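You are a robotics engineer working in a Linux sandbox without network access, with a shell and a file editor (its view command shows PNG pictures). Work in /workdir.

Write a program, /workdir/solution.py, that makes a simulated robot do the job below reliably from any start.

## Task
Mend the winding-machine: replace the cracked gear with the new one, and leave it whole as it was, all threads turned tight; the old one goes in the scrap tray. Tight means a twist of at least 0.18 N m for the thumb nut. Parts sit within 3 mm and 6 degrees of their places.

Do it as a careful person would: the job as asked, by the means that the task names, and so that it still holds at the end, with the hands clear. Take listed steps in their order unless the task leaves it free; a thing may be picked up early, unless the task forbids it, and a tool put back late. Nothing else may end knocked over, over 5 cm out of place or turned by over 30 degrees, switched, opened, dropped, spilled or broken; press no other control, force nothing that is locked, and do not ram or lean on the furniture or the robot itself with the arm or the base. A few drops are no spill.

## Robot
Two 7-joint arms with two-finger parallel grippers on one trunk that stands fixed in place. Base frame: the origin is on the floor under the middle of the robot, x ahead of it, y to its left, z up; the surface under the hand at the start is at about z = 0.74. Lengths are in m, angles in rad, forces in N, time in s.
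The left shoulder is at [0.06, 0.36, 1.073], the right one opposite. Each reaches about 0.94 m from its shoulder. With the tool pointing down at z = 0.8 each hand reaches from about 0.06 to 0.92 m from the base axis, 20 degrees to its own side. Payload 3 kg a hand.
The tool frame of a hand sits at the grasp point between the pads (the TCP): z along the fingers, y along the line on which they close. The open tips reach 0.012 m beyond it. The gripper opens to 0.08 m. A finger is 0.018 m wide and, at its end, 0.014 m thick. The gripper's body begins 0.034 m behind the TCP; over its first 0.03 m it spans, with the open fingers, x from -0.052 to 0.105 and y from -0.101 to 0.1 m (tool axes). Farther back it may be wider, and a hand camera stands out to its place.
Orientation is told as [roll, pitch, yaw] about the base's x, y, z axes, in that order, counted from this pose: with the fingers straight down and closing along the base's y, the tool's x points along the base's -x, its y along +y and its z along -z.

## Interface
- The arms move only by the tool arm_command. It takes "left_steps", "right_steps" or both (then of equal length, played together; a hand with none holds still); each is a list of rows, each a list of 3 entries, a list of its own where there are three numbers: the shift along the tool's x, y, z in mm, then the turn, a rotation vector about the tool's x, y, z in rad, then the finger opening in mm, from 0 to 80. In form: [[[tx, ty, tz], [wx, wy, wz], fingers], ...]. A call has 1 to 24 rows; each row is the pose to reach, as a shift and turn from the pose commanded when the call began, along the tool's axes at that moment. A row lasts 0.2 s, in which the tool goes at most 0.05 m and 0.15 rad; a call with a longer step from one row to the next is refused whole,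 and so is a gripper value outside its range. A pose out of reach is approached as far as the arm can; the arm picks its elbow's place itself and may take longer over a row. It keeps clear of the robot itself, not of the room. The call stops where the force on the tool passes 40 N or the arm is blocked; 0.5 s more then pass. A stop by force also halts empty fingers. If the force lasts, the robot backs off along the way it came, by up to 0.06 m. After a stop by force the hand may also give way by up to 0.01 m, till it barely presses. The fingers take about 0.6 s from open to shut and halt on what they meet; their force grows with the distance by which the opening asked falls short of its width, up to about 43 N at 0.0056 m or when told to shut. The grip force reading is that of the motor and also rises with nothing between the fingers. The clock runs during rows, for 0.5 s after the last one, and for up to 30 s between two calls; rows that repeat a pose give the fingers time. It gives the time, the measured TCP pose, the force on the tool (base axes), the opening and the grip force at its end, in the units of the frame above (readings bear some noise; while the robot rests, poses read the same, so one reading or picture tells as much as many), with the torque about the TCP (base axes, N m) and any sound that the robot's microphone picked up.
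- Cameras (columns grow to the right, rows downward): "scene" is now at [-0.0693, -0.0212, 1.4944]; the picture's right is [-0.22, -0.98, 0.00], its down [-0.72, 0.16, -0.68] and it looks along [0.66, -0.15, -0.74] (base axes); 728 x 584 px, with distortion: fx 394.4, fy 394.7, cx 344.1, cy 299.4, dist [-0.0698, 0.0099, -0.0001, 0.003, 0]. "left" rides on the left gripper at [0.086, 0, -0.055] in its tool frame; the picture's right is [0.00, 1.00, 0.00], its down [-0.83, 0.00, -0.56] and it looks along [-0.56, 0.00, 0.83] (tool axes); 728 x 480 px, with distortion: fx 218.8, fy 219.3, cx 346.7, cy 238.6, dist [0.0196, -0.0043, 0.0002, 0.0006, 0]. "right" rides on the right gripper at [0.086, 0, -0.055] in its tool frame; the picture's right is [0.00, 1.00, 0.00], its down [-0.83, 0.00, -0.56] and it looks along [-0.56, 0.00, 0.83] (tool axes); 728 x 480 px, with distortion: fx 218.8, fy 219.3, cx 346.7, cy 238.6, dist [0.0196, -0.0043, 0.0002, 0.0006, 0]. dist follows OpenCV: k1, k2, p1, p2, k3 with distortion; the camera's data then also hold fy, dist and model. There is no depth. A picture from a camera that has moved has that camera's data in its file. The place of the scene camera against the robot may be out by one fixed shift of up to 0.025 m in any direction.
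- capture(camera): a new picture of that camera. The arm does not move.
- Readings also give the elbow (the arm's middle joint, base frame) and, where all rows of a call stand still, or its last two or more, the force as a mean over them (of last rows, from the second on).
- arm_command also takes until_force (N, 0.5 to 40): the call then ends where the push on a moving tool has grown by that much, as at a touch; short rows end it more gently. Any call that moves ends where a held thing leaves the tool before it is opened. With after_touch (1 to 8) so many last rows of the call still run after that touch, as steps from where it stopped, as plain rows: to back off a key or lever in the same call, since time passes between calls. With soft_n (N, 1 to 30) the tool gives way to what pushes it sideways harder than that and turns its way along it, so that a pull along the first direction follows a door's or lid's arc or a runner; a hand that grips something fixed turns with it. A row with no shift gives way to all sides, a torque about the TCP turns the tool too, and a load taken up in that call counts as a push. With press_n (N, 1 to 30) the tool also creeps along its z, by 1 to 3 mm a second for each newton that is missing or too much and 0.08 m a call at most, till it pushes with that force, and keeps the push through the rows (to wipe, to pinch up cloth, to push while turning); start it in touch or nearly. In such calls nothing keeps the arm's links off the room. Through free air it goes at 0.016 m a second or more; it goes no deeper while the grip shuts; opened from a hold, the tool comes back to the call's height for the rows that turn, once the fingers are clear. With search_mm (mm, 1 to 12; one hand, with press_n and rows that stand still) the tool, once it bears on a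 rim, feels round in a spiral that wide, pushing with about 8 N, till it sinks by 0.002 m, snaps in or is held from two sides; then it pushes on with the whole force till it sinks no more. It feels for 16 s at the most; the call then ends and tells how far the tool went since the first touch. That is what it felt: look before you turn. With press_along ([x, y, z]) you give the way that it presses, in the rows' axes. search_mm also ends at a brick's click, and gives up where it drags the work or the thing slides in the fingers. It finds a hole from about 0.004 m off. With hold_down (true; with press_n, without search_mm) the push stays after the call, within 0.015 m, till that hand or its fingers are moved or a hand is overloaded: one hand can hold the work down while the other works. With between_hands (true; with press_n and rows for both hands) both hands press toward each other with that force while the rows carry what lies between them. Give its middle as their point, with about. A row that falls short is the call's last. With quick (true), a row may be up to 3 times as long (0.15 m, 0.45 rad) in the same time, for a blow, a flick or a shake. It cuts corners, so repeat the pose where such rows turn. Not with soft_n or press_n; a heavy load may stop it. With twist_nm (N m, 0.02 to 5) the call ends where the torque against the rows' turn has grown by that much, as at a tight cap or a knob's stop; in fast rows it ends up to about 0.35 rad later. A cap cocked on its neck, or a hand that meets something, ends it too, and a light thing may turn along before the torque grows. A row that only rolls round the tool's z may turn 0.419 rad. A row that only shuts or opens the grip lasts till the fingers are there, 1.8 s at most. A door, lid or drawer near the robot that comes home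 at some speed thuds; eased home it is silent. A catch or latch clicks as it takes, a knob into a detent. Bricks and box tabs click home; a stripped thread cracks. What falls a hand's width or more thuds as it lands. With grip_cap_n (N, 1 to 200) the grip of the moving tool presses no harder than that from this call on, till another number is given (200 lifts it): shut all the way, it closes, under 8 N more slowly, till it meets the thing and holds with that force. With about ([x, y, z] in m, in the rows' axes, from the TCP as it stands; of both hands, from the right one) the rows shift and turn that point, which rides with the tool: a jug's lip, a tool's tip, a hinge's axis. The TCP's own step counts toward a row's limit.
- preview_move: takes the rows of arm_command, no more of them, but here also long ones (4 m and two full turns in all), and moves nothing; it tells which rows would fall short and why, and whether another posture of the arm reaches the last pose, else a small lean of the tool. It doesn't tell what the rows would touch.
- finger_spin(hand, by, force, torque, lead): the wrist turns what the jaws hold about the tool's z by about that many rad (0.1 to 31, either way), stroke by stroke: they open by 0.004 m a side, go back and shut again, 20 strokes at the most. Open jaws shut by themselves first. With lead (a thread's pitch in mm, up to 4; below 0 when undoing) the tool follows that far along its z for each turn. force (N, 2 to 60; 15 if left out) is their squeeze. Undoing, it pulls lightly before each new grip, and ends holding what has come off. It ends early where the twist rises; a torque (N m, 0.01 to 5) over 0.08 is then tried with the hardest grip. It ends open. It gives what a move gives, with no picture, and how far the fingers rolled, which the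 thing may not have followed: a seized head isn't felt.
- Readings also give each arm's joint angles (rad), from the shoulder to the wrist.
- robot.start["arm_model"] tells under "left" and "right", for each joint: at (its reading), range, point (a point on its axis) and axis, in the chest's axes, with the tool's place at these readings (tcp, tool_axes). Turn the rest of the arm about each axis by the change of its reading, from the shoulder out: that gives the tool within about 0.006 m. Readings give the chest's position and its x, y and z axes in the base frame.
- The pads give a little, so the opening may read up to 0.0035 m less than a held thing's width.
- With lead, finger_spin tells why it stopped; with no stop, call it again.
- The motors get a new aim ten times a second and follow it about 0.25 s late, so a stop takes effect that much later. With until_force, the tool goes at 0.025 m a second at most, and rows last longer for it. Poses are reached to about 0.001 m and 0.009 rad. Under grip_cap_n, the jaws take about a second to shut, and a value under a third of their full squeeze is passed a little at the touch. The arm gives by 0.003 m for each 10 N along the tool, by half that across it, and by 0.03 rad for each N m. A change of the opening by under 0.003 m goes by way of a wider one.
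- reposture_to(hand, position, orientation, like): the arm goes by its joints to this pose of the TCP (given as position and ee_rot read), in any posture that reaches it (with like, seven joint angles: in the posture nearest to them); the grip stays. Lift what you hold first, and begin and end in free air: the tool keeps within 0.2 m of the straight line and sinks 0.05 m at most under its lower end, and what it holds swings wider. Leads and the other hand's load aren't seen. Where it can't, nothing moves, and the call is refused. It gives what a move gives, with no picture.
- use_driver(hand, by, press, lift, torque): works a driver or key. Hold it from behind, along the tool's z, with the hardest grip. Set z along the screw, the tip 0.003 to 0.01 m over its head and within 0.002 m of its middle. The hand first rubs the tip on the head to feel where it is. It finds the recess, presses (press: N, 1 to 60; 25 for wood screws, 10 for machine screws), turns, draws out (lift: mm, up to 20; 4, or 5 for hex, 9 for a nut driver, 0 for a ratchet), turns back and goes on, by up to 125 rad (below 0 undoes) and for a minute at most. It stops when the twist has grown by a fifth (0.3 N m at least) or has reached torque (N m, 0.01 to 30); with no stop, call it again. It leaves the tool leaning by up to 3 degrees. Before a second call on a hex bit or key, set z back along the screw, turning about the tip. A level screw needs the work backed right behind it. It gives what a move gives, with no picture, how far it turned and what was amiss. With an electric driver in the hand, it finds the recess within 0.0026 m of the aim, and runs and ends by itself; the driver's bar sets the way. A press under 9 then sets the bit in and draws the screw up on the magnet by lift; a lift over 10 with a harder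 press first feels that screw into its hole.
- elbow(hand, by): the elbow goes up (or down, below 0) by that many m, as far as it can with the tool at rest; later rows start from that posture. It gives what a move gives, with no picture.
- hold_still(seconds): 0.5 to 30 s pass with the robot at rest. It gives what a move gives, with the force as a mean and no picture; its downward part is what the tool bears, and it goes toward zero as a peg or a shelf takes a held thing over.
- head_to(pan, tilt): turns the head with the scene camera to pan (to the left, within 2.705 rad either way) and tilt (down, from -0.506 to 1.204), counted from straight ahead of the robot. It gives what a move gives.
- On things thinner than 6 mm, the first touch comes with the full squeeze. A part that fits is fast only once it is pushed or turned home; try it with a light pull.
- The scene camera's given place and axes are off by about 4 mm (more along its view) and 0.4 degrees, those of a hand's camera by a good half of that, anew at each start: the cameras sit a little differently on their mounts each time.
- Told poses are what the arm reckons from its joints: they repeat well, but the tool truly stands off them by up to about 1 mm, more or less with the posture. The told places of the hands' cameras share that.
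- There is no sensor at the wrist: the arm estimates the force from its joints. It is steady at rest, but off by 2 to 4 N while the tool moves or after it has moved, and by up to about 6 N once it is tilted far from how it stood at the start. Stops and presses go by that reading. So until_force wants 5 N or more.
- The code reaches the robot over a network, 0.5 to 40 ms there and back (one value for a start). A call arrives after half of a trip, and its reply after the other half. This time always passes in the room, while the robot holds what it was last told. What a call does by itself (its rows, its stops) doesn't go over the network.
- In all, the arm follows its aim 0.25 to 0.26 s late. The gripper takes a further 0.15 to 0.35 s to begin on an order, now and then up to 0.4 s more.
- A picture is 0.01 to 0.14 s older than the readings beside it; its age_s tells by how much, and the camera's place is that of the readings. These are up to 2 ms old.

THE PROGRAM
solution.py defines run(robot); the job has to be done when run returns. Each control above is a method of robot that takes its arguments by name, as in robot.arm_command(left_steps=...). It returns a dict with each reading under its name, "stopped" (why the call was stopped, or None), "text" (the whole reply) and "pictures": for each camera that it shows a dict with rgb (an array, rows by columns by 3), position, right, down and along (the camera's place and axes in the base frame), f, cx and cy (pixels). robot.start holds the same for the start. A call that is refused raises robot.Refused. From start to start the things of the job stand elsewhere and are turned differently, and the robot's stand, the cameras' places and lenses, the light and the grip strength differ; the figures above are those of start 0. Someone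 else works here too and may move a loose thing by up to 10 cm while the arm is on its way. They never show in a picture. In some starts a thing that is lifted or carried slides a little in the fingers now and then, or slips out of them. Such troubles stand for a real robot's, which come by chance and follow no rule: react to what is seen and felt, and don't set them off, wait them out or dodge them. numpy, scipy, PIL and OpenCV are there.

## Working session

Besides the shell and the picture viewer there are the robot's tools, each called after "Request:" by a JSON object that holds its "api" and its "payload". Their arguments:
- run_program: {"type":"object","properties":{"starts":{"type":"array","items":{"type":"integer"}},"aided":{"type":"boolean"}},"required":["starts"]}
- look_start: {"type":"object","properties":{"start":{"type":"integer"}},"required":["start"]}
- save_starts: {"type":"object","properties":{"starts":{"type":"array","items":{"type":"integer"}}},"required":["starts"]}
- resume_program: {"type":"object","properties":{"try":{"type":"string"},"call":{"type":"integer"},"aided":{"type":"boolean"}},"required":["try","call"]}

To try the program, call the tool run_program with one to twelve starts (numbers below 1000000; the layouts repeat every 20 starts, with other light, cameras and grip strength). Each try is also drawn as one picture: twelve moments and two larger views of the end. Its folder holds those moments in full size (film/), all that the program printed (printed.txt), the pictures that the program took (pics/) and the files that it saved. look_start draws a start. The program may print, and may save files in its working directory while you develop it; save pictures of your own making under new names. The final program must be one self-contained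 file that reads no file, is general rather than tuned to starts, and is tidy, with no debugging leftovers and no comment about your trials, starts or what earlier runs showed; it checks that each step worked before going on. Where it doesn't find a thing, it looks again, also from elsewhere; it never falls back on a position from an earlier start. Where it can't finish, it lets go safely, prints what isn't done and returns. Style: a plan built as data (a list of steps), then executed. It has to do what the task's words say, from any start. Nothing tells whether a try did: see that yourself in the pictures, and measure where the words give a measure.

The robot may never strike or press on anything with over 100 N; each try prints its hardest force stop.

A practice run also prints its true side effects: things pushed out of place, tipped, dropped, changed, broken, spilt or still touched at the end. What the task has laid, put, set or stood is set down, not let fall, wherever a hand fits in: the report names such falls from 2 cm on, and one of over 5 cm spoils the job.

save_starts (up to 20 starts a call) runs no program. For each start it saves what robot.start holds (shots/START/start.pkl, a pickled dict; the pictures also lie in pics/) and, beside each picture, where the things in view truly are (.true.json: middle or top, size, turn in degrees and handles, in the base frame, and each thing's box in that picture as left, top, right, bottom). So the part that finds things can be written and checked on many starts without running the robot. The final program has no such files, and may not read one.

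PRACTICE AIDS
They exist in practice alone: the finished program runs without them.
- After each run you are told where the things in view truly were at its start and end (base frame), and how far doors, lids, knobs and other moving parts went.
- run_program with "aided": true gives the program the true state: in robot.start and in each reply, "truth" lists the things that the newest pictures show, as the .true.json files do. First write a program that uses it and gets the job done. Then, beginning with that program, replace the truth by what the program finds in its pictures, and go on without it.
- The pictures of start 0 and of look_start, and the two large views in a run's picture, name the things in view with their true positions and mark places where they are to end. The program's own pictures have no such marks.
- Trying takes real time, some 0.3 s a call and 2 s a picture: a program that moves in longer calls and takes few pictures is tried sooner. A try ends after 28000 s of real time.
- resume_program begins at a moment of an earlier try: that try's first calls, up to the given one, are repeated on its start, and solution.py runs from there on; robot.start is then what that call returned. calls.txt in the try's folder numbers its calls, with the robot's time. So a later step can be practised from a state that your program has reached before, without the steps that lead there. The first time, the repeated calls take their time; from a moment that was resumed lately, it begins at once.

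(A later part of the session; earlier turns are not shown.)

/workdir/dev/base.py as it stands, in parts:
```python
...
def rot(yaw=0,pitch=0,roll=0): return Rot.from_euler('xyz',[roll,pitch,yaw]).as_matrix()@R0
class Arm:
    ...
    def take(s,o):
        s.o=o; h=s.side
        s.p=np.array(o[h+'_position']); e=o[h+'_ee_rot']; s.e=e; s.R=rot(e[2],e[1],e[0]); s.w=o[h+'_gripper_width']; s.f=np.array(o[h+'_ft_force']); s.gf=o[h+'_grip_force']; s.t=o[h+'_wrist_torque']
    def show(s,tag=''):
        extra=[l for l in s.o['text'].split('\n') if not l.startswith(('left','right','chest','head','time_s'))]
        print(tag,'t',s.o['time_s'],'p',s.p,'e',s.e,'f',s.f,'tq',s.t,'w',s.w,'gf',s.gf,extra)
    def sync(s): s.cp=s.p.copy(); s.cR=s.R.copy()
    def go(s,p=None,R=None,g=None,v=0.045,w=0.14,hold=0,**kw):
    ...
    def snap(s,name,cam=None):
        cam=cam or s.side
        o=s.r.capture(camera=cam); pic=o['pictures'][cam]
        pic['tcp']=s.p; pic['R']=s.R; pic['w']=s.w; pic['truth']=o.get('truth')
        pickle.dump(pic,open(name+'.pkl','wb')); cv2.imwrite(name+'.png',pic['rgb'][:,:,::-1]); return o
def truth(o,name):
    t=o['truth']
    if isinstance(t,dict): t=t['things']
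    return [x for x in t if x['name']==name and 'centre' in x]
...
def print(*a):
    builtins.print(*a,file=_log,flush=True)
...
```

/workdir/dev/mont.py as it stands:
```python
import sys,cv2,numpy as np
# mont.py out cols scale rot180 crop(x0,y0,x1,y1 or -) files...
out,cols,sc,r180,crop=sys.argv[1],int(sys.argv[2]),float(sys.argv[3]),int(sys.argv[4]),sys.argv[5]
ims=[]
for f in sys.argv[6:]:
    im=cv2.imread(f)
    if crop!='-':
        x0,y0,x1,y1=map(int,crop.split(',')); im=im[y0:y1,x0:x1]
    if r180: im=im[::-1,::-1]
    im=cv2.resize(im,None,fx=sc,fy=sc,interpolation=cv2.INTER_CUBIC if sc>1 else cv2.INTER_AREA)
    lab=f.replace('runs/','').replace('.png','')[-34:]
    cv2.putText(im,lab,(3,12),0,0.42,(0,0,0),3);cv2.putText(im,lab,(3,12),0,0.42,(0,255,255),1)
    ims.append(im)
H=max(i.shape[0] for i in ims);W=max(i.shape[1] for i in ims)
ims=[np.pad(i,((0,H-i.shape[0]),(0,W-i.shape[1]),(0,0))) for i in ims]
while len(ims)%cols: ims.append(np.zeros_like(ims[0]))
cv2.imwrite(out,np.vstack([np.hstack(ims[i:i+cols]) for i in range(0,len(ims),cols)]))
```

View /workdir/v/c.png

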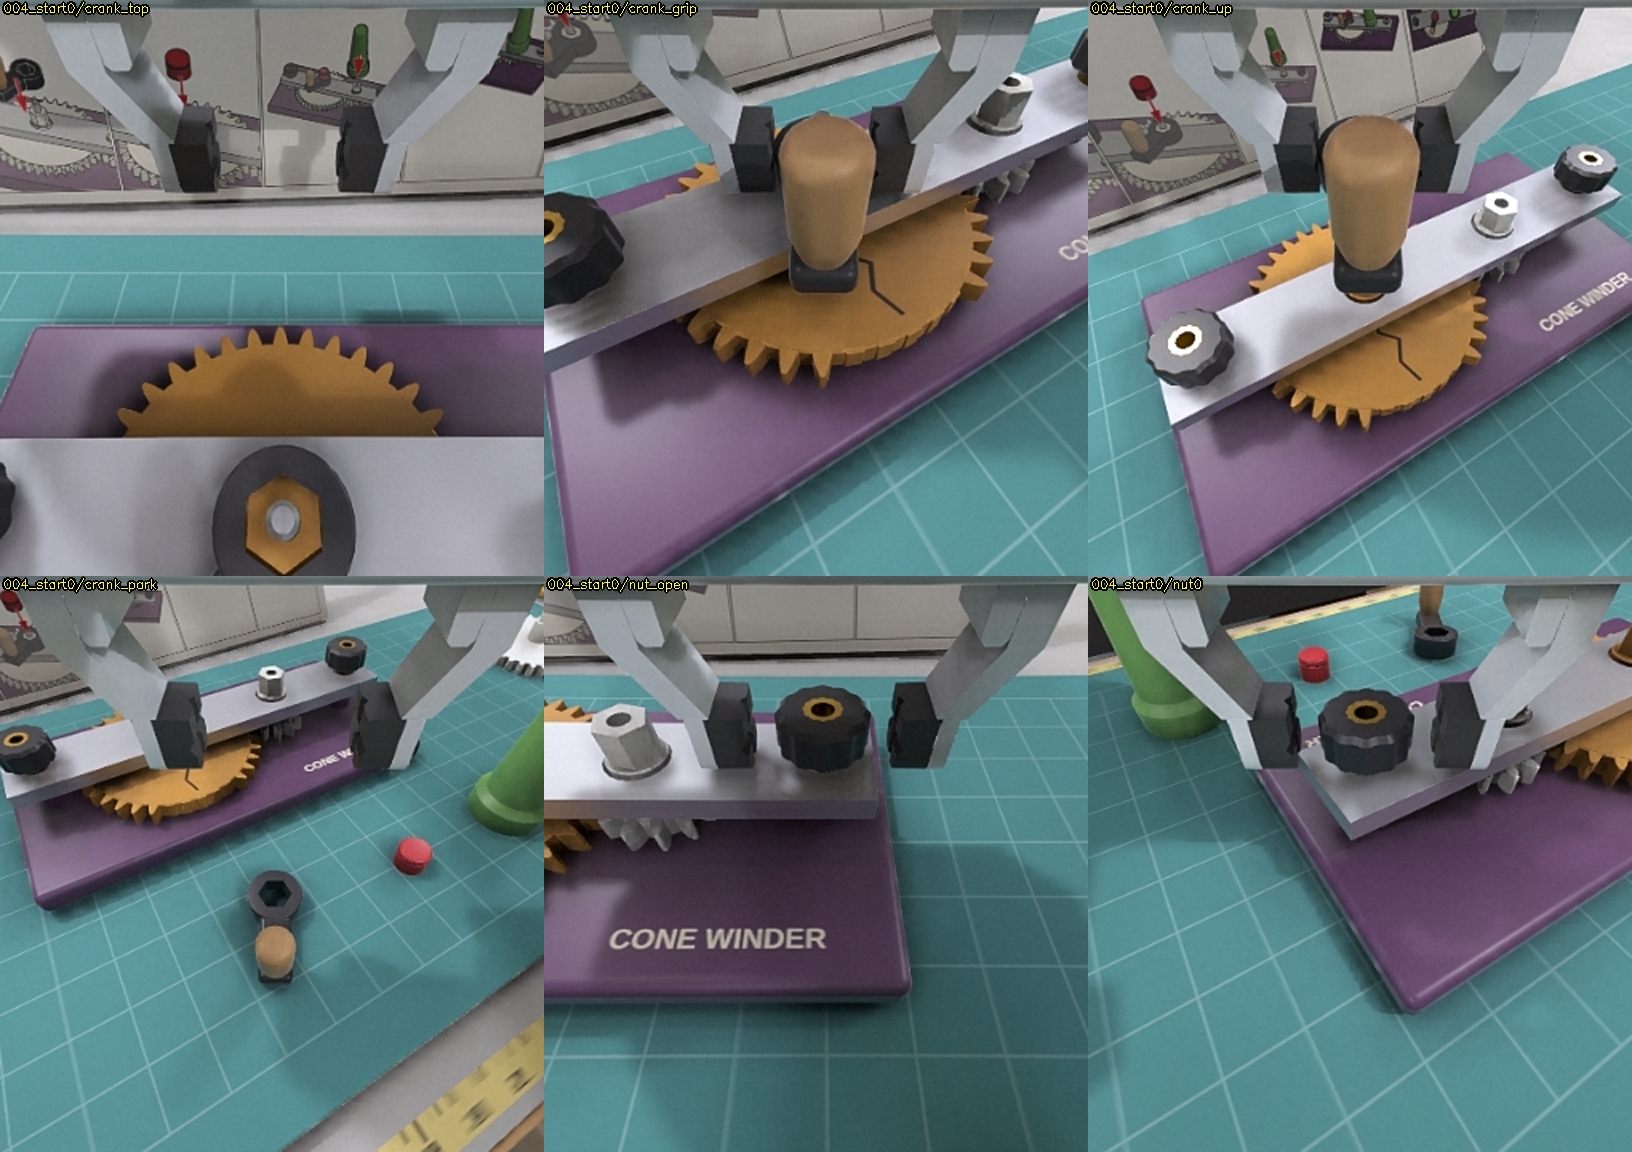

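```bash
cd /workdir && tail -2 runs/004_start0/calls.txt; cat >> dev/base.py <<'EOF'
import time
def rollrows(a0,a1,g,dz=0):
    n=int(np.ceil(abs(a1-a0)/0.41))
    return [[[0,0,dz*(i+1)/n],[0,0,a0+(a1-a0)*(i+1)/n],g] for i in range(n)]
def roll(a,ang,g,pre=None,post=None,dz=0,**kw):
    rows=([[[0,0,0],[0,0,0],pre]] if pre is not None else [])+rollrows(0,ang,g,dz)
    if post is not None: rows.append(rows[-1][:2]+[post])
    o=a.r.arm_command(**{a.side+'_steps':rows},**kw); a.take(o); a.g=rows[-1][2]
    a.cp=a.cp+a.cR@np.array([0,0,dz/1000]); a.cR=a.cR@Rot.from_rotvec([0,0,ang]).as_matrix()
    if o['stopped']: a.sync()
    return o
EOF
cat > dev/e4.py <<'EOF'
def run(robot):
    a=Arm(robot,'right'); a.g=40
    t0=time.time()
    N=np.array([0.5835,-0.2513,0.812])
    a.go(N,rot(1.5)); roll(a,2.8,40); a.show('back')
    for i in range(9):
        try:
            roll(a,-4.71,0,pre=0,dz=-0.75); a.show('stroke')
        except robot.Refused as e:
            print('refused',e); roll(a,-4.71,0,pre=0); a.show('stroke'); a.go(a.cp+[0,0,0.00075])
        print(a.o['right_joint angles'],time.time()-t0)
        p=a.cp.copy()
        a.go(p+[0,0,0.002],hold=2); a.show('pull'); print([(t['centre'],t['yaw'],t['tilt'],t['foot_top_z']) for n in ('thumb nut','winder base') for t in truth(a.o,n)])
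        if a.f[2]>-1.5 and i>1: 
            a.go(p+[0,0,0.004],hold=2); a.show('pull2'); print([(t['centre'],t['yaw'],t['tilt'],t['foot_top_z']) for n in ('thumb nut','winder base') for t in truth(a.o,n)])
            if a.f[2]>-2: break
        a.go(p)
        roll(a,4.71,36,pre=36); a.show('back')
    a.snap('nut_up')
EOF
cat dev/base.py dev/e4.py > solution.py
```

```text
69 258.0 s finger_spin
70 258.1 s capture
```

Request:
{"api": "resume_program", "payload": {"try": "004_start0", "call": 70, "aided": true}}

```text
start 0: the program ran to its end; ended at 285 s after 14 calls; force stops 0; side effects: cone winder nut is still touched; picture: runs/005_start0/film.png
truly, at the start (base frame, m): pinion middle [0.585, -0.193, 0.786], turned -75.0 degrees; gear middle [0.586, -0.483, 0.768], turned 34.0 degrees; gear bridge middle [0.585, -0.15, 0.787], turned -90.0 degrees; crank middle [0.571, -0.112, 0.813], turned 150.0 degrees; winding cone middle [0.585, -0.193, 0.834], turned -75.0 degrees; axle cap middle [0.585, -0.12, 0.811], turned -90.0 degrees; thumb nut middle [0.585, -0.05, 0.799], turned -90.0 degrees; thumb nut middle [0.585, -0.25, 0.799], turned -90.0 degrees; cracked gear middle [0.588, -0.12, 0.786], turned -90.0 degrees; scrap tray top [0.61, 0.185, 0.755], turned -90.0 degrees; winder base middle [0.585, -0.15, 0.782], turned -90.0 degrees; scrap tray middle [0.61, 0.185, 0.761], turned -90.0 degrees; project board middle [0.545, -0.15, 0.745], turned -90.0 degrees; winder leaflet middle [0.842, -0.149, 0.873], turned -87.0 degrees
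truly, at the end (base frame, m): pinion middle [0.583, -0.194, 0.786], turned -76.0 degrees; gear middle [0.586, -0.483, 0.768], turned 34.0 degrees; gear bridge middle [0.584, -0.151, 0.787], turned -90.0 degrees; crank middle [0.455, -0.122, 0.771], turned 151.0 degrees; winding cone middle [0.455, -0.29, 0.792], turned -75.0 degrees; axle cap middle [0.454, -0.21, 0.757], turned -91.0 degrees; thumb nut middle [0.584, -0.051, 0.799], turned -90.0 degrees; thumb nut middle [0.583, -0.251, 0.809], turned -90.0 degrees; cracked gear middle [0.587, -0.121, 0.786], turned -90.0 degrees; scrap tray top [0.61, 0.185, 0.755], turned -90.0 degrees; winder base middle [0.584, -0.151, 0.782], turned -90.0 degrees; project board middle [0.545, -0.15, 0.745], turned -90.0 degrees; winder leaflet middle [0.842, -0.149, 0.873], turned -87.0 degrees; scrap tray middle [0.61, 0.185, 0.761], turned -90.0 degrees
```

```bash
cd /workdir && R=$(ls -d runs/* | tail -1); cat $R/log.txt
```

```text
back t 260.7 p [ 0.5836 -0.251   0.8118] e [-0.003, -0.002, -1.311] f [ 0.1 -0.3  0.7] tq [0.08, 0.06, -0.05] w 0.0404 gf 0.1 []
stroke t 264.2 p [ 0.5838 -0.2513  0.8131] e [0.0, -0.002, -2.869] f [ 1.4 -0.9 -1. ] tq [-0.05, -0.25, 0.06] w 0.0246 gf 43.1 []
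[-0.529, 0.552, 0.686, 2.229, -0.66, 0.572, -2.756] 17.689496994018555
pull t 265.4 p [ 0.5837 -0.2511  0.8145] e [0.0, -0.004, -2.871] f [-0.1  0.2 -1. ] tq [-0.1, -0.2, 0.18] w 0.0246 gf 43.3 []
[([0.584, -0.051, 0.799], -90.0, 0, [0.791, 0.807]), ([0.583, -0.251, 0.808], 87.0, 0, [0.8, 0.816]), ([0.584, -0.151, 0.782], -90.0, 0, [0.751, 0.813])]
back t 270.0 p [ 0.5831 -0.2508  0.8132] e [0.0, -0.002, -1.307] f [ 0.2  0.3 -0.2] tq [-0.02, -0.05, 0.12] w 0.0356 gf 0.0 []
stroke t 273.5 p [ 0.5836 -0.2514  0.8141] e [-0.001, 0.002, -2.87] f [ 0.  -0.4 -1. ] tq [-0.08, -0.19, 0.0] w 0.0246 gf 43.2 []
[-0.524, 0.546, 0.681, 2.232, -0.653, 0.564, -2.761] 42.574655294418335
pull t 274.6 p [ 0.5836 -0.251   0.8155] e [-0.004, 0.0, -2.872] f [ 0.3 -0.7 -1. ] tq [-0.01, -0.05, 0.05] w 0.0246 gf 43.1 []
[([0.584, -0.051, 0.799], -90.0, 0, [0.791, 0.807]), ([0.583, -0.251, 0.808], -1.0, 0, [0.8, 0.816]), ([0.584, -0.151, 0.782], -90.0, 0, [0.751, 0.813])]
back t 278.7 p [ 0.5831 -0.2518  0.8143] e [0.002, 0.001, -1.31] f [-0.4  0.4 -1. ] tq [-0.03, -0.05, 0.15] w 0.0356 gf 0.1 []
stroke t 282.4 p [ 0.5837 -0.2512  0.8147] e [-0.002, 0.002, -2.871] f [-0.6  0.1  0.4] tq [0.03, -0.18, 0.19] w 0.0244 gf 42.3 []
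[-0.52, 0.541, 0.677, 2.234, -0.646, 0.562, -2.763] 68.55057978630066
pull t 283.5 p [ 0.5836 -0.2513  0.8166] e [-0.002, 0.002, -2.875] f [ 0.1  0.3 -1. ] tq [-0.02, 0.04, 0.17] w 0.0244 gf 43.2 []
[([0.584, -0.051, 0.799], -90.0, 0, [0.791, 0.807]), ([0.583, -0.251, 0.808], -90.0, 0, [0.8, 0.816]), ([0.584, -0.151, 0.782], -90.0, 0, [0.751, 0.813])]
pull2 t 284.7 p [ 0.5836 -0.2512  0.8183] e [-0.002, 0.002, -2.875] f [ 0.5  0.5 -1.4] tq [-0.12, 0.08, 0.09] w 0.0244 gf 43.1 []
[([0.584, -0.051, 0.799], -90.0, 0, [0.791, 0.807]), ([0.583, -0.251, 0.809], -90.0, 0, [0.801, 0.818]), ([0.584, -0.151, 0.782], -90.0, 0, [0.751, 0.813])]
```

```bash
cd /workdir && cat >> dev/base.py <<'EOF'
def tl(o,*names):
    print('   T',[(n[-6:],t['centre'],t['yaw'],t['tilt'],t['foot_top_z'][0]) for n in names for t in truth(o,n)])
def grip(a,g,**kw):
    o=a.r.arm_command(**{a.side+'_steps':[[[0,0,0],[0,0,0],g]]},**kw); a.take(o); a.g=g; return o
def xy(p,z): return np.array([p[0],p[1],z])
def q7(a): return a.o[a.side+'_joint angles'][6]
def unspin(a,turns):
    left=turns*2*np.pi
    while left>0.01:
        roll(a,1.93-q7(a),35,pre=35 if a.g==0 else None)
        ang=min(left,q7(a)+3.5)
        roll(a,-ang,0,pre=0,dz=-ang/2/np.pi); left-=ang
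        a.show('stroke %.2f'%ang); print('   ',a.o['right_joint angles']); tl(a.o,'thumb nut','winder base')
def yaw_to(a,yaw):
    cur=np.arctan2(-a.cR[1,0],-a.cR[0,0]); d=(cur-yaw+np.pi)%(2*np.pi)-np.pi
    if q7(a)+d>2.3: d-=2*np.pi
    if q7(a)+d<-3.8: d+=2*np.pi
    if abs(d)>0.01: roll(a,d,a.g)
def setdown(a,K,z,g,name):
    a.go(xy(K,a.cp[2])); a.go(xy(K,z+0.006)); a.go(xy(K,z-0.004),v=0.002,until_force=6); a.show('set '+name); grip(a,g); a.go(xy(K,max(0.835,z+0.06))); tl(a.o,name)
EOF
sed -i "s/if not l.startswith((/if not l.startswith(('zzz',/; s/extra=\[l for/extra=[l[:90] if l.startswith('stopped') else l for/" dev/base.py
cat > dev/e5.py <<'EOF'
def run(robot):
    t0=time.time(); print('t0',t0)
    a=Arm(robot,'right'); l=Arm(robot,'left')
    def base(o=None):
        t=truth(o or a.o,'winder base')
        if t: B[:2]=t[0]['centre'][:2]
        return B
    B=np.zeros(3); base(robot.start)
    TR=np.array(truth(robot.start,'scrap tray')[0]['centre'])
    l.go([0.40,0.42,1.05])
    a.go(B+[0.02,0,0.93],rot()); a.snap('cal0')
    roll(a,1.57,80); a.snap('cal1'); roll(a,-3.14,80); a.snap('cal2'); roll(a,-1.57,80); a.snap('cal3'); roll(a,3.14,80)
    P=base()+[0,-0.043,0]
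    a.go(P+[0,0,0.90],rot(),g=50); a.snap('cone_over'); a.go(P+[0,0,0.85]); grip(a,0); a.show('cone grip'); a.snap('cone_grip')
    a.go(P+[0,0,0.875],v=0.01); setdown(a,B+[-0.14,0.22,0],0.808,50,'winding cone') if a.go(B+[-0.1,-0.043,0.875]) else 0
    a.snap('cone_park')
    A=base()+[0,0.03,0]
    a.go(A+[0,0,0.868],rot(-0.52),g=34); a.go(A+[0,0,0.845]); a.snap('cap_over'); a.go(A+[0,0,0.8195]); grip(a,0); a.show('cap grip'); tl(a.o,'axle cap','winder base')
    a.go(A+[0,0,0.822],v=0.001);a.show('cap pull'); tl(a.o,'axle cap','winder base')
    a.go(A+[0,0,0.855],v=0.01); a.show('cap up'); a.snap('cap_up'); a.go(B+[-0.11,0.075,0.855],rot())
    setdown(a,B+[-0.11,0.075,0],0.7655,36,'axle cap'); a.snap('cap_park')
    A=base()+[0,0.03,0]
    a.go(xy(a.cp,0.855));a.go(A+[0,0,0.855],rot(-0.52),g=44); a.snap('crank_over'); a.go(A+[0,0,0.806]); grip(a,0); a.show('crank grip'); a.snap('crank_grip')
    a.go(A+[0,0,0.84],v=0.01); setdown(a,B+[-0.10,-0.07,0],0.765,44,'crank'); a.snap('crank_park')
    for k,v in enumerate([-0.1,0.1]):
        N=base()+[0,v,0]
        a.go(N+[0,0,0.835],rot(),g=35); a.snap(f'nut{k}_over'); a.go(N+[0,0,0.806])
        unspin(a,6.75)
        a.go(xy(a.cp,0.835),v=0.005); a.show('nut up'); yaw_to(a,0); a.snap(f'nut{k}_up')
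        setdown(a,B+[-0.105,[-0.015,0.03][k],0],0.766,36,'thumb nut'); a.snap(f'nut{k}_park')
    base(); a.go(B+[0,0,0.835]); a.snap('bridge_front'); yaw_to(a,np.pi/2); a.go(B+[0,0,0.83],rot(np.pi/2),g=50); a.snap('bridge_over')
    a.go(B+[0,0,0.7965]); grip(a,0); a.show('bridge grip'); a.snap('bridge_grip')
    a.go(B+[0,0,0.81],v=0.003);a.show('bridge lift'); tl(a.o,'gear bridge','winder base','pinion','cracked gear')
    a.go(B+[0,0,0.835],v=0.01); a.show('bridge up'); tl(a.o,'gear bridge','winder base','pinion','cracked gear'); a.snap('bridge_up')
    setdown(a,B+[-0.175,0,0],0.7645,50,'gear bridge'); a.snap('bridge_park')
    a.go(B+[0,0,0.85]); yaw_to(a,0); a.go(B+[0.03,0.0,0.84],rot(),g=80); a.snap('open_front'); base()
    a.go(B+[-0.05,-0.3,0.92]); a.snap('gear_far')
    l.take(a.o)
    A=B+[0,0.03,0]
    l.go(A+[0,0,0.95],rot(-0.52)); l.go(A+[0,0,0.85]); l.snap('old_over80'); l.go(A+[0,0,0.835],g=34); l.snap('old_over')
    l.go(A+[0,0,0.798],rot(0)); grip(l,0); l.show('old grip'); l.snap('old_grip')
    l.go(A+[0,0,0.85],v=0.008); l.show('old up'); tl(l.o,'winder base','pinion','cracked gear'); l.snap('old_up')
    setdown(l,TR,0.784,40,'cracked gear'); l.snap('old_park'); l.go([0.40,0.42,1.05])
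    a.take(l.o); a.go(B+[0.03,0.0,0.84]); a.snap('bare_front'); a.go(B+[0.07,0.03,0.835]); a.snap('bare_top'); a.snap('scene_bare','scene')
    a.go(B+[-0.05,-0.3,0.92]); o=a.snap('gear_far2')
    G=np.array(truth(o,'gear')[0]['centre']); a.go(xy(G+[0.05,0,0],0.815)); o=a.snap('gear_top'); tl(o,'gear')
    print('took',time.time()-t0)
EOF
cat dev/base.py dev/e5.py > solution.py
```

```text
(no output)
```

Request:
{"api": "run_program", "payload": {"starts": [1,3,13], "aided": true}}

```text
start 1: the program ran to its end; ended at 247 s after 160 calls; force stops 0; side effects: none; picture: runs/006_start1/film.png
truly, at the start (base frame, m): pinion middle [0.535, -0.143, 0.786], turned -75.0 degrees; gear middle [0.481, -0.346, 0.768], turned -9.0 degrees; gear bridge middle [0.535, -0.1, 0.787], turned -90.0 degrees; crank middle [0.521, -0.062, 0.813], turned 150.0 degrees; winding cone middle [0.535, -0.143, 0.834], turned -75.0 degrees; axle cap middle [0.535, -0.07, 0.811], turned -90.0 degrees; thumb nut middle [0.535, 0.0, 0.799], turned -90.0 degrees; thumb nut middle [0.535, -0.2, 0.799], turned -90.0 degrees; cracked gear middle [0.538, -0.07, 0.786], turned -90.0 degrees; scrap tray top [0.56, 0.235, 0.755], turned -90.0 degrees; scrap tray middle [0.56, 0.235, 0.761], turned -90.0 degrees; winder base middle [0.535, -0.1, 0.782], turned -90.0 degrees; project board middle [0.495, -0.1, 0.745], turned -90.0 degrees; winder leaflet middle [0.795, -0.115, 0.873], turned -94.0 degrees
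truly, at the end (base frame, m): pinion middle [0.534, -0.142, 0.786], turned -75.0 degrees; gear middle [0.481, -0.346, 0.768], turned -9.0 degrees; gear bridge middle [0.358, -0.1, 0.755], turned -90.0 degrees; crank middle [0.421, -0.162, 0.771], turned 150.0 degrees; winding cone middle [0.395, 0.12, 0.792], turned -75.0 degrees; axle cap middle [0.425, -0.024, 0.757], turned -60.0 degrees; thumb nut middle [0.43, -0.07, 0.759], turned 63.0 degrees; thumb nut middle [0.43, -0.12, 0.759], turned 46.0 degrees; cracked gear middle [0.563, 0.236, 0.772], turned -90.0 degrees; scrap tray top [0.56, 0.235, 0.755], turned -90.0 degrees; winder base middle [0.534, -0.1, 0.782], turned -90.0 degrees; project board middle [0.495, -0.1, 0.745], turned -90.0 degrees; winder leaflet middle [0.795, -0.115, 0.873], turned -94.0 degrees; yellow t-shirt middle [0.673, -0.671, 0.772], its own corners (two of the hem, then the upper outer ends) [[0.594, -0.676, 0.741], [0.666, -0.667, 0.741], [0.722, -0.769, 0.741], [0.618, -0.594, 0.741]], the middle of its top edge [0.757, -0.693, 0.745], 20% lying open; scrap tray middle [0.56, 0.235, 0.761], turned -90.0 degrees

start 3: the program ran to its end; ended at 244 s after 160 calls; force stops 1, the hardest at 40 N; side effects: cone winder base was pushed out of place; picture: runs/006_start3/film.png
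truly, at the start (base frame, m): pinion middle [0.635, -0.293, 0.786], turned -75.0 degrees; gear middle [0.639, -0.571, 0.768], turned 121.0 degrees; gear bridge middle [0.635, -0.25, 0.787], turned -90.0 degrees; crank middle [0.621, -0.212, 0.813], turned 150.0 degrees; winding cone middle [0.635, -0.293, 0.834], turned -75.0 degrees; axle cap middle [0.635, -0.22, 0.811], turned -90.0 degrees; thumb nut middle [0.635, -0.15, 0.799], turned -90.0 degrees; thumb nut middle [0.635, -0.35, 0.799], turned -90.0 degrees; cracked gear middle [0.638, -0.22, 0.786], turned -90.0 degrees; scrap tray top [0.66, 0.085, 0.755], turned -90.0 degrees; project board middle [0.595, -0.25, 0.745], turned -90.0 degrees; winder base middle [0.635, -0.25, 0.782], turned -90.0 degrees; scrap tray middle [0.66, 0.085, 0.761], turned -90.0 degrees
truly, at the end (base frame, m): pinion middle [0.639, -0.116, 0.793], turned -85.0 degrees; gear middle [0.639, -0.571, 0.768], turned 121.0 degrees; gear bridge middle [0.46, -0.25, 0.755], turned -90.0 degrees; crank middle [0.521, -0.312, 0.771], turned 151.0 degrees; winding cone middle [0.495, -0.029, 0.792], turned -75.0 degrees; axle cap middle [0.526, -0.175, 0.757], turned -60.0 degrees; thumb nut middle [0.53, -0.22, 0.759], turned 70.0 degrees; thumb nut middle [0.53, -0.269, 0.759], turned 61.0 degrees; cracked gear middle [0.652, -0.045, 0.8], turned -97.0 degrees; scrap tray top [0.66, 0.085, 0.755], turned -90.0 degrees; yellow t-shirt middle [0.773, -0.821, 0.772], its own corners (two of the hem, then the upper outer ends) [[0.694, -0.825, 0.741], [0.766, -0.817, 0.741], [0.822, -0.919, 0.741], [0.718, -0.744, 0.741]], the middle of its top edge [0.857, -0.843, 0.745], 20% lying open; project board middle [0.595, -0.25, 0.745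], turned -90.0 degrees; winder leaflet middle [0.925, -0.189, 0.873], turned -76.0 degrees

start 13: the program ran to its end; ended at 247 s after 160 calls; force stops 0; side effects: none; picture: runs/006_start13/film.png
truly, at the start (base frame, m): pinion middle [0.685, -0.093, 0.786], turned -75.0 degrees; gear middle [0.682, -0.276, 0.768], turned -152.0 degrees; gear bridge middle [0.685, -0.05, 0.787], turned -90.0 degrees; crank middle [0.671, -0.012, 0.813], turned 150.0 degrees; winding cone middle [0.685, -0.093, 0.834], turned -75.0 degrees; axle cap middle [0.685, -0.02, 0.811], turned -90.0 degrees; thumb nut middle [0.685, 0.05, 0.799], turned -90.0 degrees; thumb nut middle [0.685, -0.15, 0.799], turned -90.0 degrees; cracked gear middle [0.688, -0.02, 0.786], turned -90.0 degrees; scrap tray top [0.71, 0.285, 0.755], turned -90.0 degrees; scrap tray middle [0.71, 0.285, 0.761], turned -90.0 degrees; winder base middle [0.685, -0.05, 0.782], turned -90.0 degrees; project board middle [0.645, -0.05, 0.745], turned -90.0 degrees
truly, at the end (base frame, m): pinion middle [0.682, -0.093, 0.786], turned -75.0 degrees; gear middle [0.682, -0.276, 0.768], turned -152.0 degrees; gear bridge middle [0.507, -0.051, 0.755], turned -90.0 degrees; crank middle [0.569, -0.112, 0.771], turned 150.0 degrees; winding cone middle [0.545, 0.17, 0.792], turned -75.0 degrees; axle cap middle [0.574, 0.024, 0.757], turned -60.0 degrees; thumb nut middle [0.577, -0.021, 0.759], turned 146.0 degrees; thumb nut middle [0.576, -0.07, 0.759], turned 62.0 degrees; cracked gear middle [0.713, 0.285, 0.772], turned -90.0 degrees; scrap tray top [0.71, 0.285, 0.755], turned -90.0 degrees; winder base middle [0.682, -0.051, 0.782], turned -90.0 degrees; project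 board middle [0.645, -0.05, 0.745], turned -90.0 degrees; yellow t-shirt middle [0.823, -0.621, 0.772], its own corners (two of the hem, then the upper outer ends) [[0.744, -0.625, 0.741], [0.816, -0.617, 0.741], [0.872, -0.719, 0.741], [0.768, -0.544, 0.741]], the middle of its top edge [0.907, -0.643, 0.745], 20% lying open; winder leaflet middle [0.97, 0.028, 0.873], turned -79.0 degrees; scrap tray middle [0.71, 0.285, 0.761], turned -90.0 degrees
```

```bash
cd /workdir && grep -H -E "^(t0|took)" runs/*/log.txt; R=$(ls -d runs/*_start1 | tail -1); cut -c1-230 $R/log.txt
```

```text
runs/006_start1/log.txt:t0 1798033822.9276245
runs/006_start1/log.txt:took 521.750022649765
runs/006_start13/log.txt:t0 1798033821.9348984
runs/006_start13/log.txt:took 522.1620614528656
runs/006_start3/log.txt:t0 1798033823.9454985
runs/006_start3/log.txt:took 529.1887011528015
t0 1798033822.9276245
cone grip t 14.3 p [ 0.535  -0.1428  0.85  ] e [0.003, 0.0, -0.002] f [-0.4  1.3  0.4] tq [-0.17, 0.11, -0.06] w 0.0296 gf 36.7 []
set winding cone t 21.1 p [0.3955 0.1203 0.8081] e [-0.002, 0.0, -0.001] f [-0.6 -0.3  0.3] tq [0.0, 0.0, -0.02] w 0.0296 gf 36.6 ['stopped in row 5 (right hand): the force on the tool changed by as much as was asked; the ']
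   T [('g cone', [0.395, 0.12, 0.792], -75.0, 0, 0.751)]
cap grip t 27.5 p [ 0.5353 -0.0707  0.8193] e [0.002, 0.002, -0.522] f [0.1 0.7 0.9] tq [-0.1, 0.14, -0.04] w 0.0168 gf 37.2 []
   T [('le cap', [0.535, -0.07, 0.811], -90.0, 0, 0.805), ('r base', [0.535, -0.1, 0.782], -90.0, 0, 0.751)]
cap pull t 28.6 p [ 0.5353 -0.0707  0.8193] e [0.002, 0.003, -0.52] f [ 1.4  1.8 -4.7] tq [-0.1, 0.15, -0.05] w 0.0168 gf 36.7 []
   T [('le cap', [0.535, -0.07, 0.811], -90.0, 0, 0.805), ('r base', [0.535, -0.1, 0.782], -90.0, 0, 0.751)]
cap up t 29.9 p [ 0.5348 -0.0703  0.8546] e [0.002, 0.002, -0.522] f [ 0.3 -0.5 -0.2] tq [-0.07, 0.27, -0.02] w 0.0168 gf 36.8 ['heard: pop']
set axle cap t 34.6 p [ 0.4252 -0.0248  0.7656] e [0.001, -0.002, -0.002] f [0.3 1.4 0.9] tq [-0.18, 0.01, -0.02] w 0.0168 gf 36.5 ['stopped in row 5 (right hand): the force on the tool changed by as much as was asked; the ']
   T [('le cap', [0.425, -0.024, 0.757], -60.0, 0, 0.751)]
crank grip t 41.4 p [ 0.5345 -0.0703  0.8057] e [-0.002, 0.001, -0.516] f [-0.8  0.   0.6] tq [-0.15, -0.01, -0.15] w 0.0275 gf 37.2 []
set crank t 46.7 p [ 0.4349 -0.1703  0.7639] e [-0.002, 0.001, -0.516] f [0.4 0.4 0.6] tq [-0.12, 0.12, 0.04] w 0.0275 gf 37.3 ['stopped in row 6 (right hand): the force on the tool changed by as much as was asked; the ']
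   T [('crank', [0.421, -0.162, 0.771], 150.0, 4, 0.749)]
stroke 5.23 t 55.9 p [ 0.5343 -0.2003  0.8067] e [0.0, 0.0, -2.553] f [-4.5 -0.9 -0.4] tq [-0.09, 0.0, 0.03] w 0.0252 gf 36.9 []
    [-0.574, 0.567, 0.813, 2.327, -0.826, 0.56, -2.833]
   T [('mb nut', [0.535, 0.0, 0.799], -90.0, 0, 0.791), ('mb nut', [0.534, -0.2, 0.8], -150.0, 0, 0.792), ('r base', [0.534, -0.1, 0.782], -90.0, 0, 0.751)]
stroke 4.82 t 63.5 p [ 0.5336 -0.2007  0.8071] e [0.0, 0.0, -2.501] f [-5.2  1.4  0. ] tq [-0.18, 0.04, -0.1] w 0.0252 gf 37.0 []
    [-0.581, 0.567, 0.819, 2.328, -0.827, 0.562, -2.883]
   T [('mb nut', [0.535, 0.0, 0.799], -90.0, 0, 0.791), ('mb nut', [0.534, -0.2, 0.801], 126.0, 0, 0.793), ('r base', [0.534, -0.1, 0.782], -90.0, 0, 0.751)]
stroke 4.83 t 70.6 p [ 0.5342 -0.2006  0.8076] e [0.0, -0.002, -2.492] f [-4.2  1.  -0.3] tq [-0.01, 0.18, 0.0] w 0.0252 gf 37.3 []
    [-0.581, 0.565, 0.82, 2.328, -0.826, 0.564, -2.894]
   T [('mb nut', [0.535, 0.0, 0.799], -90.0, 0, 0.791), ('mb nut', [0.534, -0.2, 0.802], 43.0, 0, 0.793), ('r base', [0.535, -0.1, 0.782], -90.0, 0, 0.751)]
stroke 4.82 t 78.0 p [ 0.5339 -0.2008  0.8095] e [-0.002, 0.002, -2.498] f [-4.7 -0.6 -0.5] tq [-0.47, 0.11, -0.07] w 0.0246 gf 37.1 []
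    [-0.581, 0.559, 0.82, 2.334, -0.815, 0.559, -2.896]
   T [('mb nut', [0.535, 0.0, 0.799], -90.0, 0, 0.791), ('mb nut', [0.534, -0.2, 0.802], -40.0, 0, 0.794), ('r base', [0.535, -0.1, 0.782], -90.0, 0, 0.751)]
stroke 4.82 t 85.5 p [ 0.534  -0.2006  0.8101] e [0.002, -0.004, -2.505] f [-4.1  0.5  0.3] tq [-0.16, 0.06, -0.01] w 0.0246 gf 37.0 []
    [-0.576, 0.555, 0.819, 2.33, -0.81, 0.565, -2.89]
   T [('mb nut', [0.535, 0.0, 0.799], -90.0, 0, 0.791), ('mb nut', [0.534, -0.2, 0.803], -125.0, 0, 0.795), ('r base', [0.535, -0.1, 0.782], -90.0, 0, 0.751)]
stroke 4.83 t 93.1 p [ 0.5343 -0.2006  0.8108] e [0.001, 0.0, -2.496] f [-3.6  0.1  0.6] tq [-0.04, 0.2, 0.03] w 0.0252 gf 36.9 []
    [-0.579, 0.553, 0.82, 2.332, -0.806, 0.562, -2.902]
   T [('mb nut', [0.535, 0.0, 0.799], -90.0, 0, 0.791), ('mb nut', [0.534, -0.2, 0.804], 150.0, 0, 0.796), ('r base', [0.535, -0.1, 0.782], -90.0, 0, 0.751)]
stroke 4.83 t 100.4 p [ 0.534  -0.2005  0.8117] e [-0.003, 0.0, -2.494] f [-3.6  0.4 -0.5] tq [-0.06, 0.13, -0.1] w 0.0252 gf 36.9 []
    [-0.586, 0.553, 0.827, 2.334, -0.801, 0.564, -2.911]
   T [('mb nut', [0.535, 0.0, 0.799], -90.0, 0, 0.791), ('mb nut', [0.534, -0.2, 0.805], 68.0, 0, 0.796), ('r base', [0.535, -0.1, 0.782], -90.0, 0, 0.751)]
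stroke 4.84 t 107.2 p [ 0.5343 -0.201   0.8127] e [-0.004, 0.002, -2.496] f [-2.9 -0.6 -0.2] tq [0.0, 0.35, -0.16] w 0.0249 gf 37.4 []
    [-0.586, 0.55, 0.827, 2.335, -0.796, 0.562, -2.913]
   T [('mb nut', [0.535, 0.0, 0.799], -90.0, 0, 0.791), ('mb nut', [0.535, -0.2, 0.806], -15.0, 0, 0.797), ('r base', [0.535, -0.1, 0.782], -90.0, 0, 0.751)]
stroke 3.40 t 113.5 p [ 0.5347 -0.2006  0.8129] e [-0.005, 0.0, 2.342] f [-1.3 -0.2  0.1] tq [-0.07, 0.06, -0.13] w 0.0246 gf 37.0 []
    [-0.321, 0.435, 0.579, 2.363, -0.538, 0.461, -1.637]
   T [('mb nut', [0.535, 0.0, 0.799], -90.0, 0, 0.791), ('mb nut', [0.535, -0.2, 0.806], -180.0, 1, 0.797), ('r base', [0.535, -0.1, 0.782], -90.0, 0, 0.751)]
nut up t 115.0 p [ 0.5351 -0.2005  0.8348] e [-0.005, 0.0, 2.337] f [-0.7  0.7 -0.8] tq [-0.17, -0.05, -0.07] w 0.0246 gf 36.7 []
set thumb nut t 120.8 p [ 0.4298 -0.1152  0.7667] e [0.004, 0.0, 0.0] f [0.1 0.9 0.9] tq [-0.2, 0.2, 0.02] w 0.0246 gf 36.9 ['stopped in row 5 (right hand): the force on the tool changed by as much as was asked; the ']
   T [('mb nut', [0.535, 0.0, 0.799], -90.0, 0, 0.791), ('mb nut', [0.43, -0.115, 0.759], 46.0, 0, 0.751)]
stroke 5.27 t 130.2 p [ 0.5346 -0.0003  0.8065] e [0.003, -0.002, -2.122] f [-3.6 -0.2 -0.6] tq [0.14, 0.0, -0.07] w 0.0252 gf 37.2 []
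    [-0.23, 0.866, 0.915, 1.967, -0.969, 0.827, -2.913]
   T [('mb nut', [0.535, 0.0, 0.8], -147.0, 0, 0.792), ('mb nut', [0.43, -0.115, 0.759], 46.0, 0, 0.751), ('r base', [0.534, -0.1, 0.782], -90.0, 0, 0.751)]
stroke 4.90 t 137.1 p [ 0.5342 -0.001   0.8069] e [0.005, -0.002, -2.063] f [-4.1 -2.5 -0.1] tq [-0.02, 0.32, -0.11] w 0.0246 gf 37.2 []
    [-0.239, 0.871, 0.925, 1.967, -0.977, 0.834, -2.969]
   T [('mb nut', [0.534, 0.0, 0.801], 135.0, 0, 0.793), ('mb nut', [0.43, -0.115, 0.759], 46.0, 0, 0.751), ('r base', [0.534, -0.1, 0.782], -90.0, 0, 0.751)]
stroke 4.90 t 144.4 p [ 0.5343 -0.0006  0.8078] e [0.0, 0.002, -2.06] f [-4.1 -2.3 -0.6] tq [-0.21, 0.25, 0.02] w 0.0249 gf 37.6 []
    [-0.243, 0.871, 0.929, 1.969, -0.976, 0.831, -2.974]
   T [('mb nut', [0.534, 0.0, 0.802], 56.0, 0, 0.793), ('mb nut', [0.43, -0.115, 0.759], 46.0, 0, 0.751), ('r base', [0.534, -0.1, 0.782], -90.0, 0, 0.751)]
stroke 4.91 t 152.1 p [ 0.5343 -0.0003  0.8089] e [0.0, 0.002, -2.059] f [-3.   1.1  0.5] tq [-0.01, 0.01, -0.01] w 0.0249 gf 37.3 []
    [-0.239, 0.864, 0.923, 1.969, -0.965, 0.829, -2.981]
   T [('mb nut', [0.534, 0.0, 0.802], -22.0, 0, 0.794), ('mb nut', [0.43, -0.115, 0.759], 46.0, 0, 0.751), ('r base', [0.534, -0.1, 0.782], -90.0, 0, 0.751)]
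stroke 4.92 t 158.9 p [ 0.5343 -0.0003  0.8093] e [0.002, -0.002, -2.052] f [-5.2 -3.3  0.4] tq [-0.11, 0.07, -0.05] w 0.0246 gf 37.6 []
    [-0.244, 0.873, 0.934, 1.967, -0.977, 0.841, -2.981]
   T [('mb nut', [0.534, 0.0, 0.803], -102.0, 0, 0.795), ('mb nut', [0.43, -0.115, 0.759], 46.0, 0, 0.751), ('r base', [0.534, -0.1, 0.782], -90.0, 0, 0.751)]
stroke 4.90 t 166.5 p [ 0.5341 -0.0006  0.8097] e [0.002, 0.0, -2.063] f [-4.7 -3.1 -0.3] tq [-0.24, 0.12, -0.07] w 0.0252 gf 37.2 []
    [-0.244, 0.867, 0.932, 1.969, -0.972, 0.836, -2.972]
   T [('mb nut', [0.534, 0.0, 0.804], 179.0, 0, 0.796), ('mb nut', [0.43, -0.115, 0.759], 46.0, 0, 0.751), ('r base', [0.534, -0.1, 0.782], -90.0, 0, 0.751)]
stroke 4.91 t 173.8 p [ 0.5342 -0.0006  0.8112] e [0.0, 0.0, -2.059] f [-4.4 -3.2 -0.1] tq [-0.18, 0.21, -0.03] w 0.0249 gf 37.1 []
    [-0.248, 0.869, 0.937, 1.969, -0.97, 0.841, -2.978]
   T [('mb nut', [0.534, 0.0, 0.805], 102.0, 0, 0.796), ('mb nut', [0.43, -0.115, 0.759], 46.0, 0, 0.751), ('r base', [0.534, -0.1, 0.782], -90.0, 0, 0.751)]
stroke 4.91 t 181.2 p [ 0.5349 -0.0002  0.8126] e [0.004, 0.002, -2.054] f [-3.4 -0.9  0. ] tq [-0.09, 0.16, -0.12] w 0.0249 gf 37.0 []
    [-0.248, 0.866, 0.937, 1.969, -0.972, 0.84, -2.981]
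   T [('mb nut', [0.535, 0.0, 0.806], 23.0, 0, 0.798), ('mb nut', [0.43, -0.115, 0.759], 46.0, 0, 0.751), ('r base', [0.534, -0.1, 0.782], -90.0, 0, 0.751)]
stroke 2.79 t 187.3 p [0.5346 0.0007 0.8123] e [0.005, 0.001, 2.117] f [-4.   2.1  0.4] tq [-0.14, 0.12, -0.03] w 0.0252 gf 36.9 []
    [0.016, 0.677, 0.639, 1.998, -0.639, 0.681, -1.051]
   T [('mb nut', [0.535, 0.0, 0.805], -175.0, 0, 0.797), ('mb nut', [0.43, -0.115, 0.759], 46.0, 0, 0.751), ('r base', [0.534, -0.1, 0.782], -90.0, 0, 0.751)]
nut up t 188.8 p [0.5358 0.0001 0.834 ] e [0.004, 0.003, 2.107] f [-1.2  1.3 -1.5] tq [-0.12, 0.01, -0.1] w 0.0252 gf 37.4 []
set thumb nut t 194.1 p [ 0.4308 -0.0701  0.7663] e [-0.004, 0.002, -0.003] f [-1.  -0.1  0.4] tq [-0.09, -0.1, -0.09] w 0.0252 gf 37.3 ['stopped in row 5 (right hand): the force on the tool changed by as much as was asked; the ']
   T [('mb nut', [0.43, -0.07, 0.759], 63.0, 0, 0.751), ('mb nut', [0.43, -0.12, 0.759], 46.0, 0, 0.751)]
bridge grip t 203.1 p [ 0.5334 -0.1001  0.7963] e [0.0, 0.002, 1.573] f [-0.5  0.3  1.3] tq [0.13, 0.05, -0.06] w 0.0357 gf 37.1 []
bridge lift t 204.7 p [ 0.5334 -0.0997  0.8098] e [0.0, 0.0, 1.573] f [-0.8  0.2 -3.2] tq [-0.1, -0.06, -0.07] w 0.0357 gf 36.8 []
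   T [('bridge', [0.533, -0.099, 0.8], -90.0, 0, 0.796), ('r base', [0.534, -0.1, 0.782], -90.0, 0, 0.751), ('pinion', [0.534, -0.142, 0.786], -75.0, 0, 0.769), ('d gear', [0.537, -0.07, 0.786], -90.0, 0, 0.769)]
bridge up t 205.8 p [ 0.5336 -0.1     0.8349] e [0.0, 0.0, 1.573] f [-0.6  0.3 -2.2] tq [-0.12, -0.02, -0.15] w 0.0357 gf 37.0 []
   T [('bridge', [0.533, -0.1, 0.826], -90.0, 0, 0.821), ('r base', [0.534, -0.1, 0.782], -90.0, 0, 0.751), ('pinion', [0.534, -0.142, 0.786], -75.0, 0, 0.769), ('d gear', [0.537, -0.07, 0.786], -90.0, 0, 0.769)]
set gear bridge t 209.9 p [ 0.3583 -0.1001  0.7643] e [-0.002, 0.0, 1.573] f [-1.1  0.5 -0.7] tq [-0.04, 0.06, 0.05] w 0.0357 gf 37.3 ['stopped in row 6 (right hand): the force on the tool changed by as much as was asked; the ']
   T [('bridge', [0.358, -0.1, 0.755], -90.0, 0, 0.751)]
old grip t 228.6 p [ 0.5343 -0.0702  0.797 ] e [0.004, 0.003, 0.0] f [ 1.  -0.2  1.5] tq [-0.27, 0.17, 0.28] w 0.0183 gf 37.2 []
old up t 230.5 p [ 0.5342 -0.0695  0.8495] e [0.004, 0.003, 0.0] f [ 0.3 -0.7  1.8] tq [0.07, 0.08, 0.17] w 0.0183 gf 37.5 []
   T [('r base', [0.534, -0.1, 0.782], -90.0, 0, 0.751), ('pinion', [0.534, -0.142, 0.786], -75.0, 0, 0.769), ('d gear', [0.537, -0.069, 0.839], -90.0, 0, 0.821)]
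set cracked gear t 235.2 p [0.5606 0.2356 0.7831] e [0.004, -0.002, 0.0] f [0.4 0.8 2.2] tq [-0.24, 0.15, 0.02] w 0.0183 gf 37.3 ['stopped in row 6 (left hand): the force on the tool changed by as much as was asked; the c']
   T [('d gear', [0.563, 0.236, 0.772], -90.0, 0, 0.755)]
   T [('gear', [0.481, -0.346, 0.768], -9.0, 0, 0.751)]
took 521.750022649765
```

```bash
cd /workdir && grep -A6 "old grip" runs/006_start3/log.txt | cut -c1-420; R=runs/006_start1; python3 dev/mont.py v/c.png 3 0.92 1 0,0,728,420 $R/{cal0,cal1,cal3,nut1_park,bridge_front,bridge_grip,bridge_park,open_front,bare_front,bare_top,old_grip,gear_far2}.png
```

```text
old grip t 223.3 p [ 0.629  -0.2159  0.8166] e [-0.021, -0.018, 0.012] f [  8.5 -25.7  16.6] tq [0.01, -0.1, 0.08] w 0.0058 gf 40.8 []
old up t 226.1 p [ 0.6295 -0.2045  0.8515] e [0.007, 0.004, 0.016] f [ -1.6  -1.1 -15.5] tq [0.19, -0.22, 0.03] w 0.0064 gf 40.3 []
   T [('r base', [0.633, -0.23, 0.812], -91.0, 8, 0.763), ('pinion', [0.633, -0.273, 0.81], -78.0, 8, 0.789), ('d gear', [0.637, -0.201, 0.821], -89.0, 8, 0.795)]
set cracked gear t 230.2 p [0.6558 0.0359 0.8293] e [-0.044, -0.033, 0.0] f [ 0.6 -1.3  1.3] tq [0.14, -0.22, -0.13] w 0.0 gf 29.8 ['stops so far: 1, the hardest at 40 N', 'stopped in row 3 (left hand): the force on the tool changed by as much as was asked; the c']
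   T [('d gear', [0.652, -0.045, 0.8], -97.0, 5, 0.777)]
   T [('gear', [0.639, -0.571, 0.768], 121.0, 0, 0.751)]
took 529.1887011528015
```

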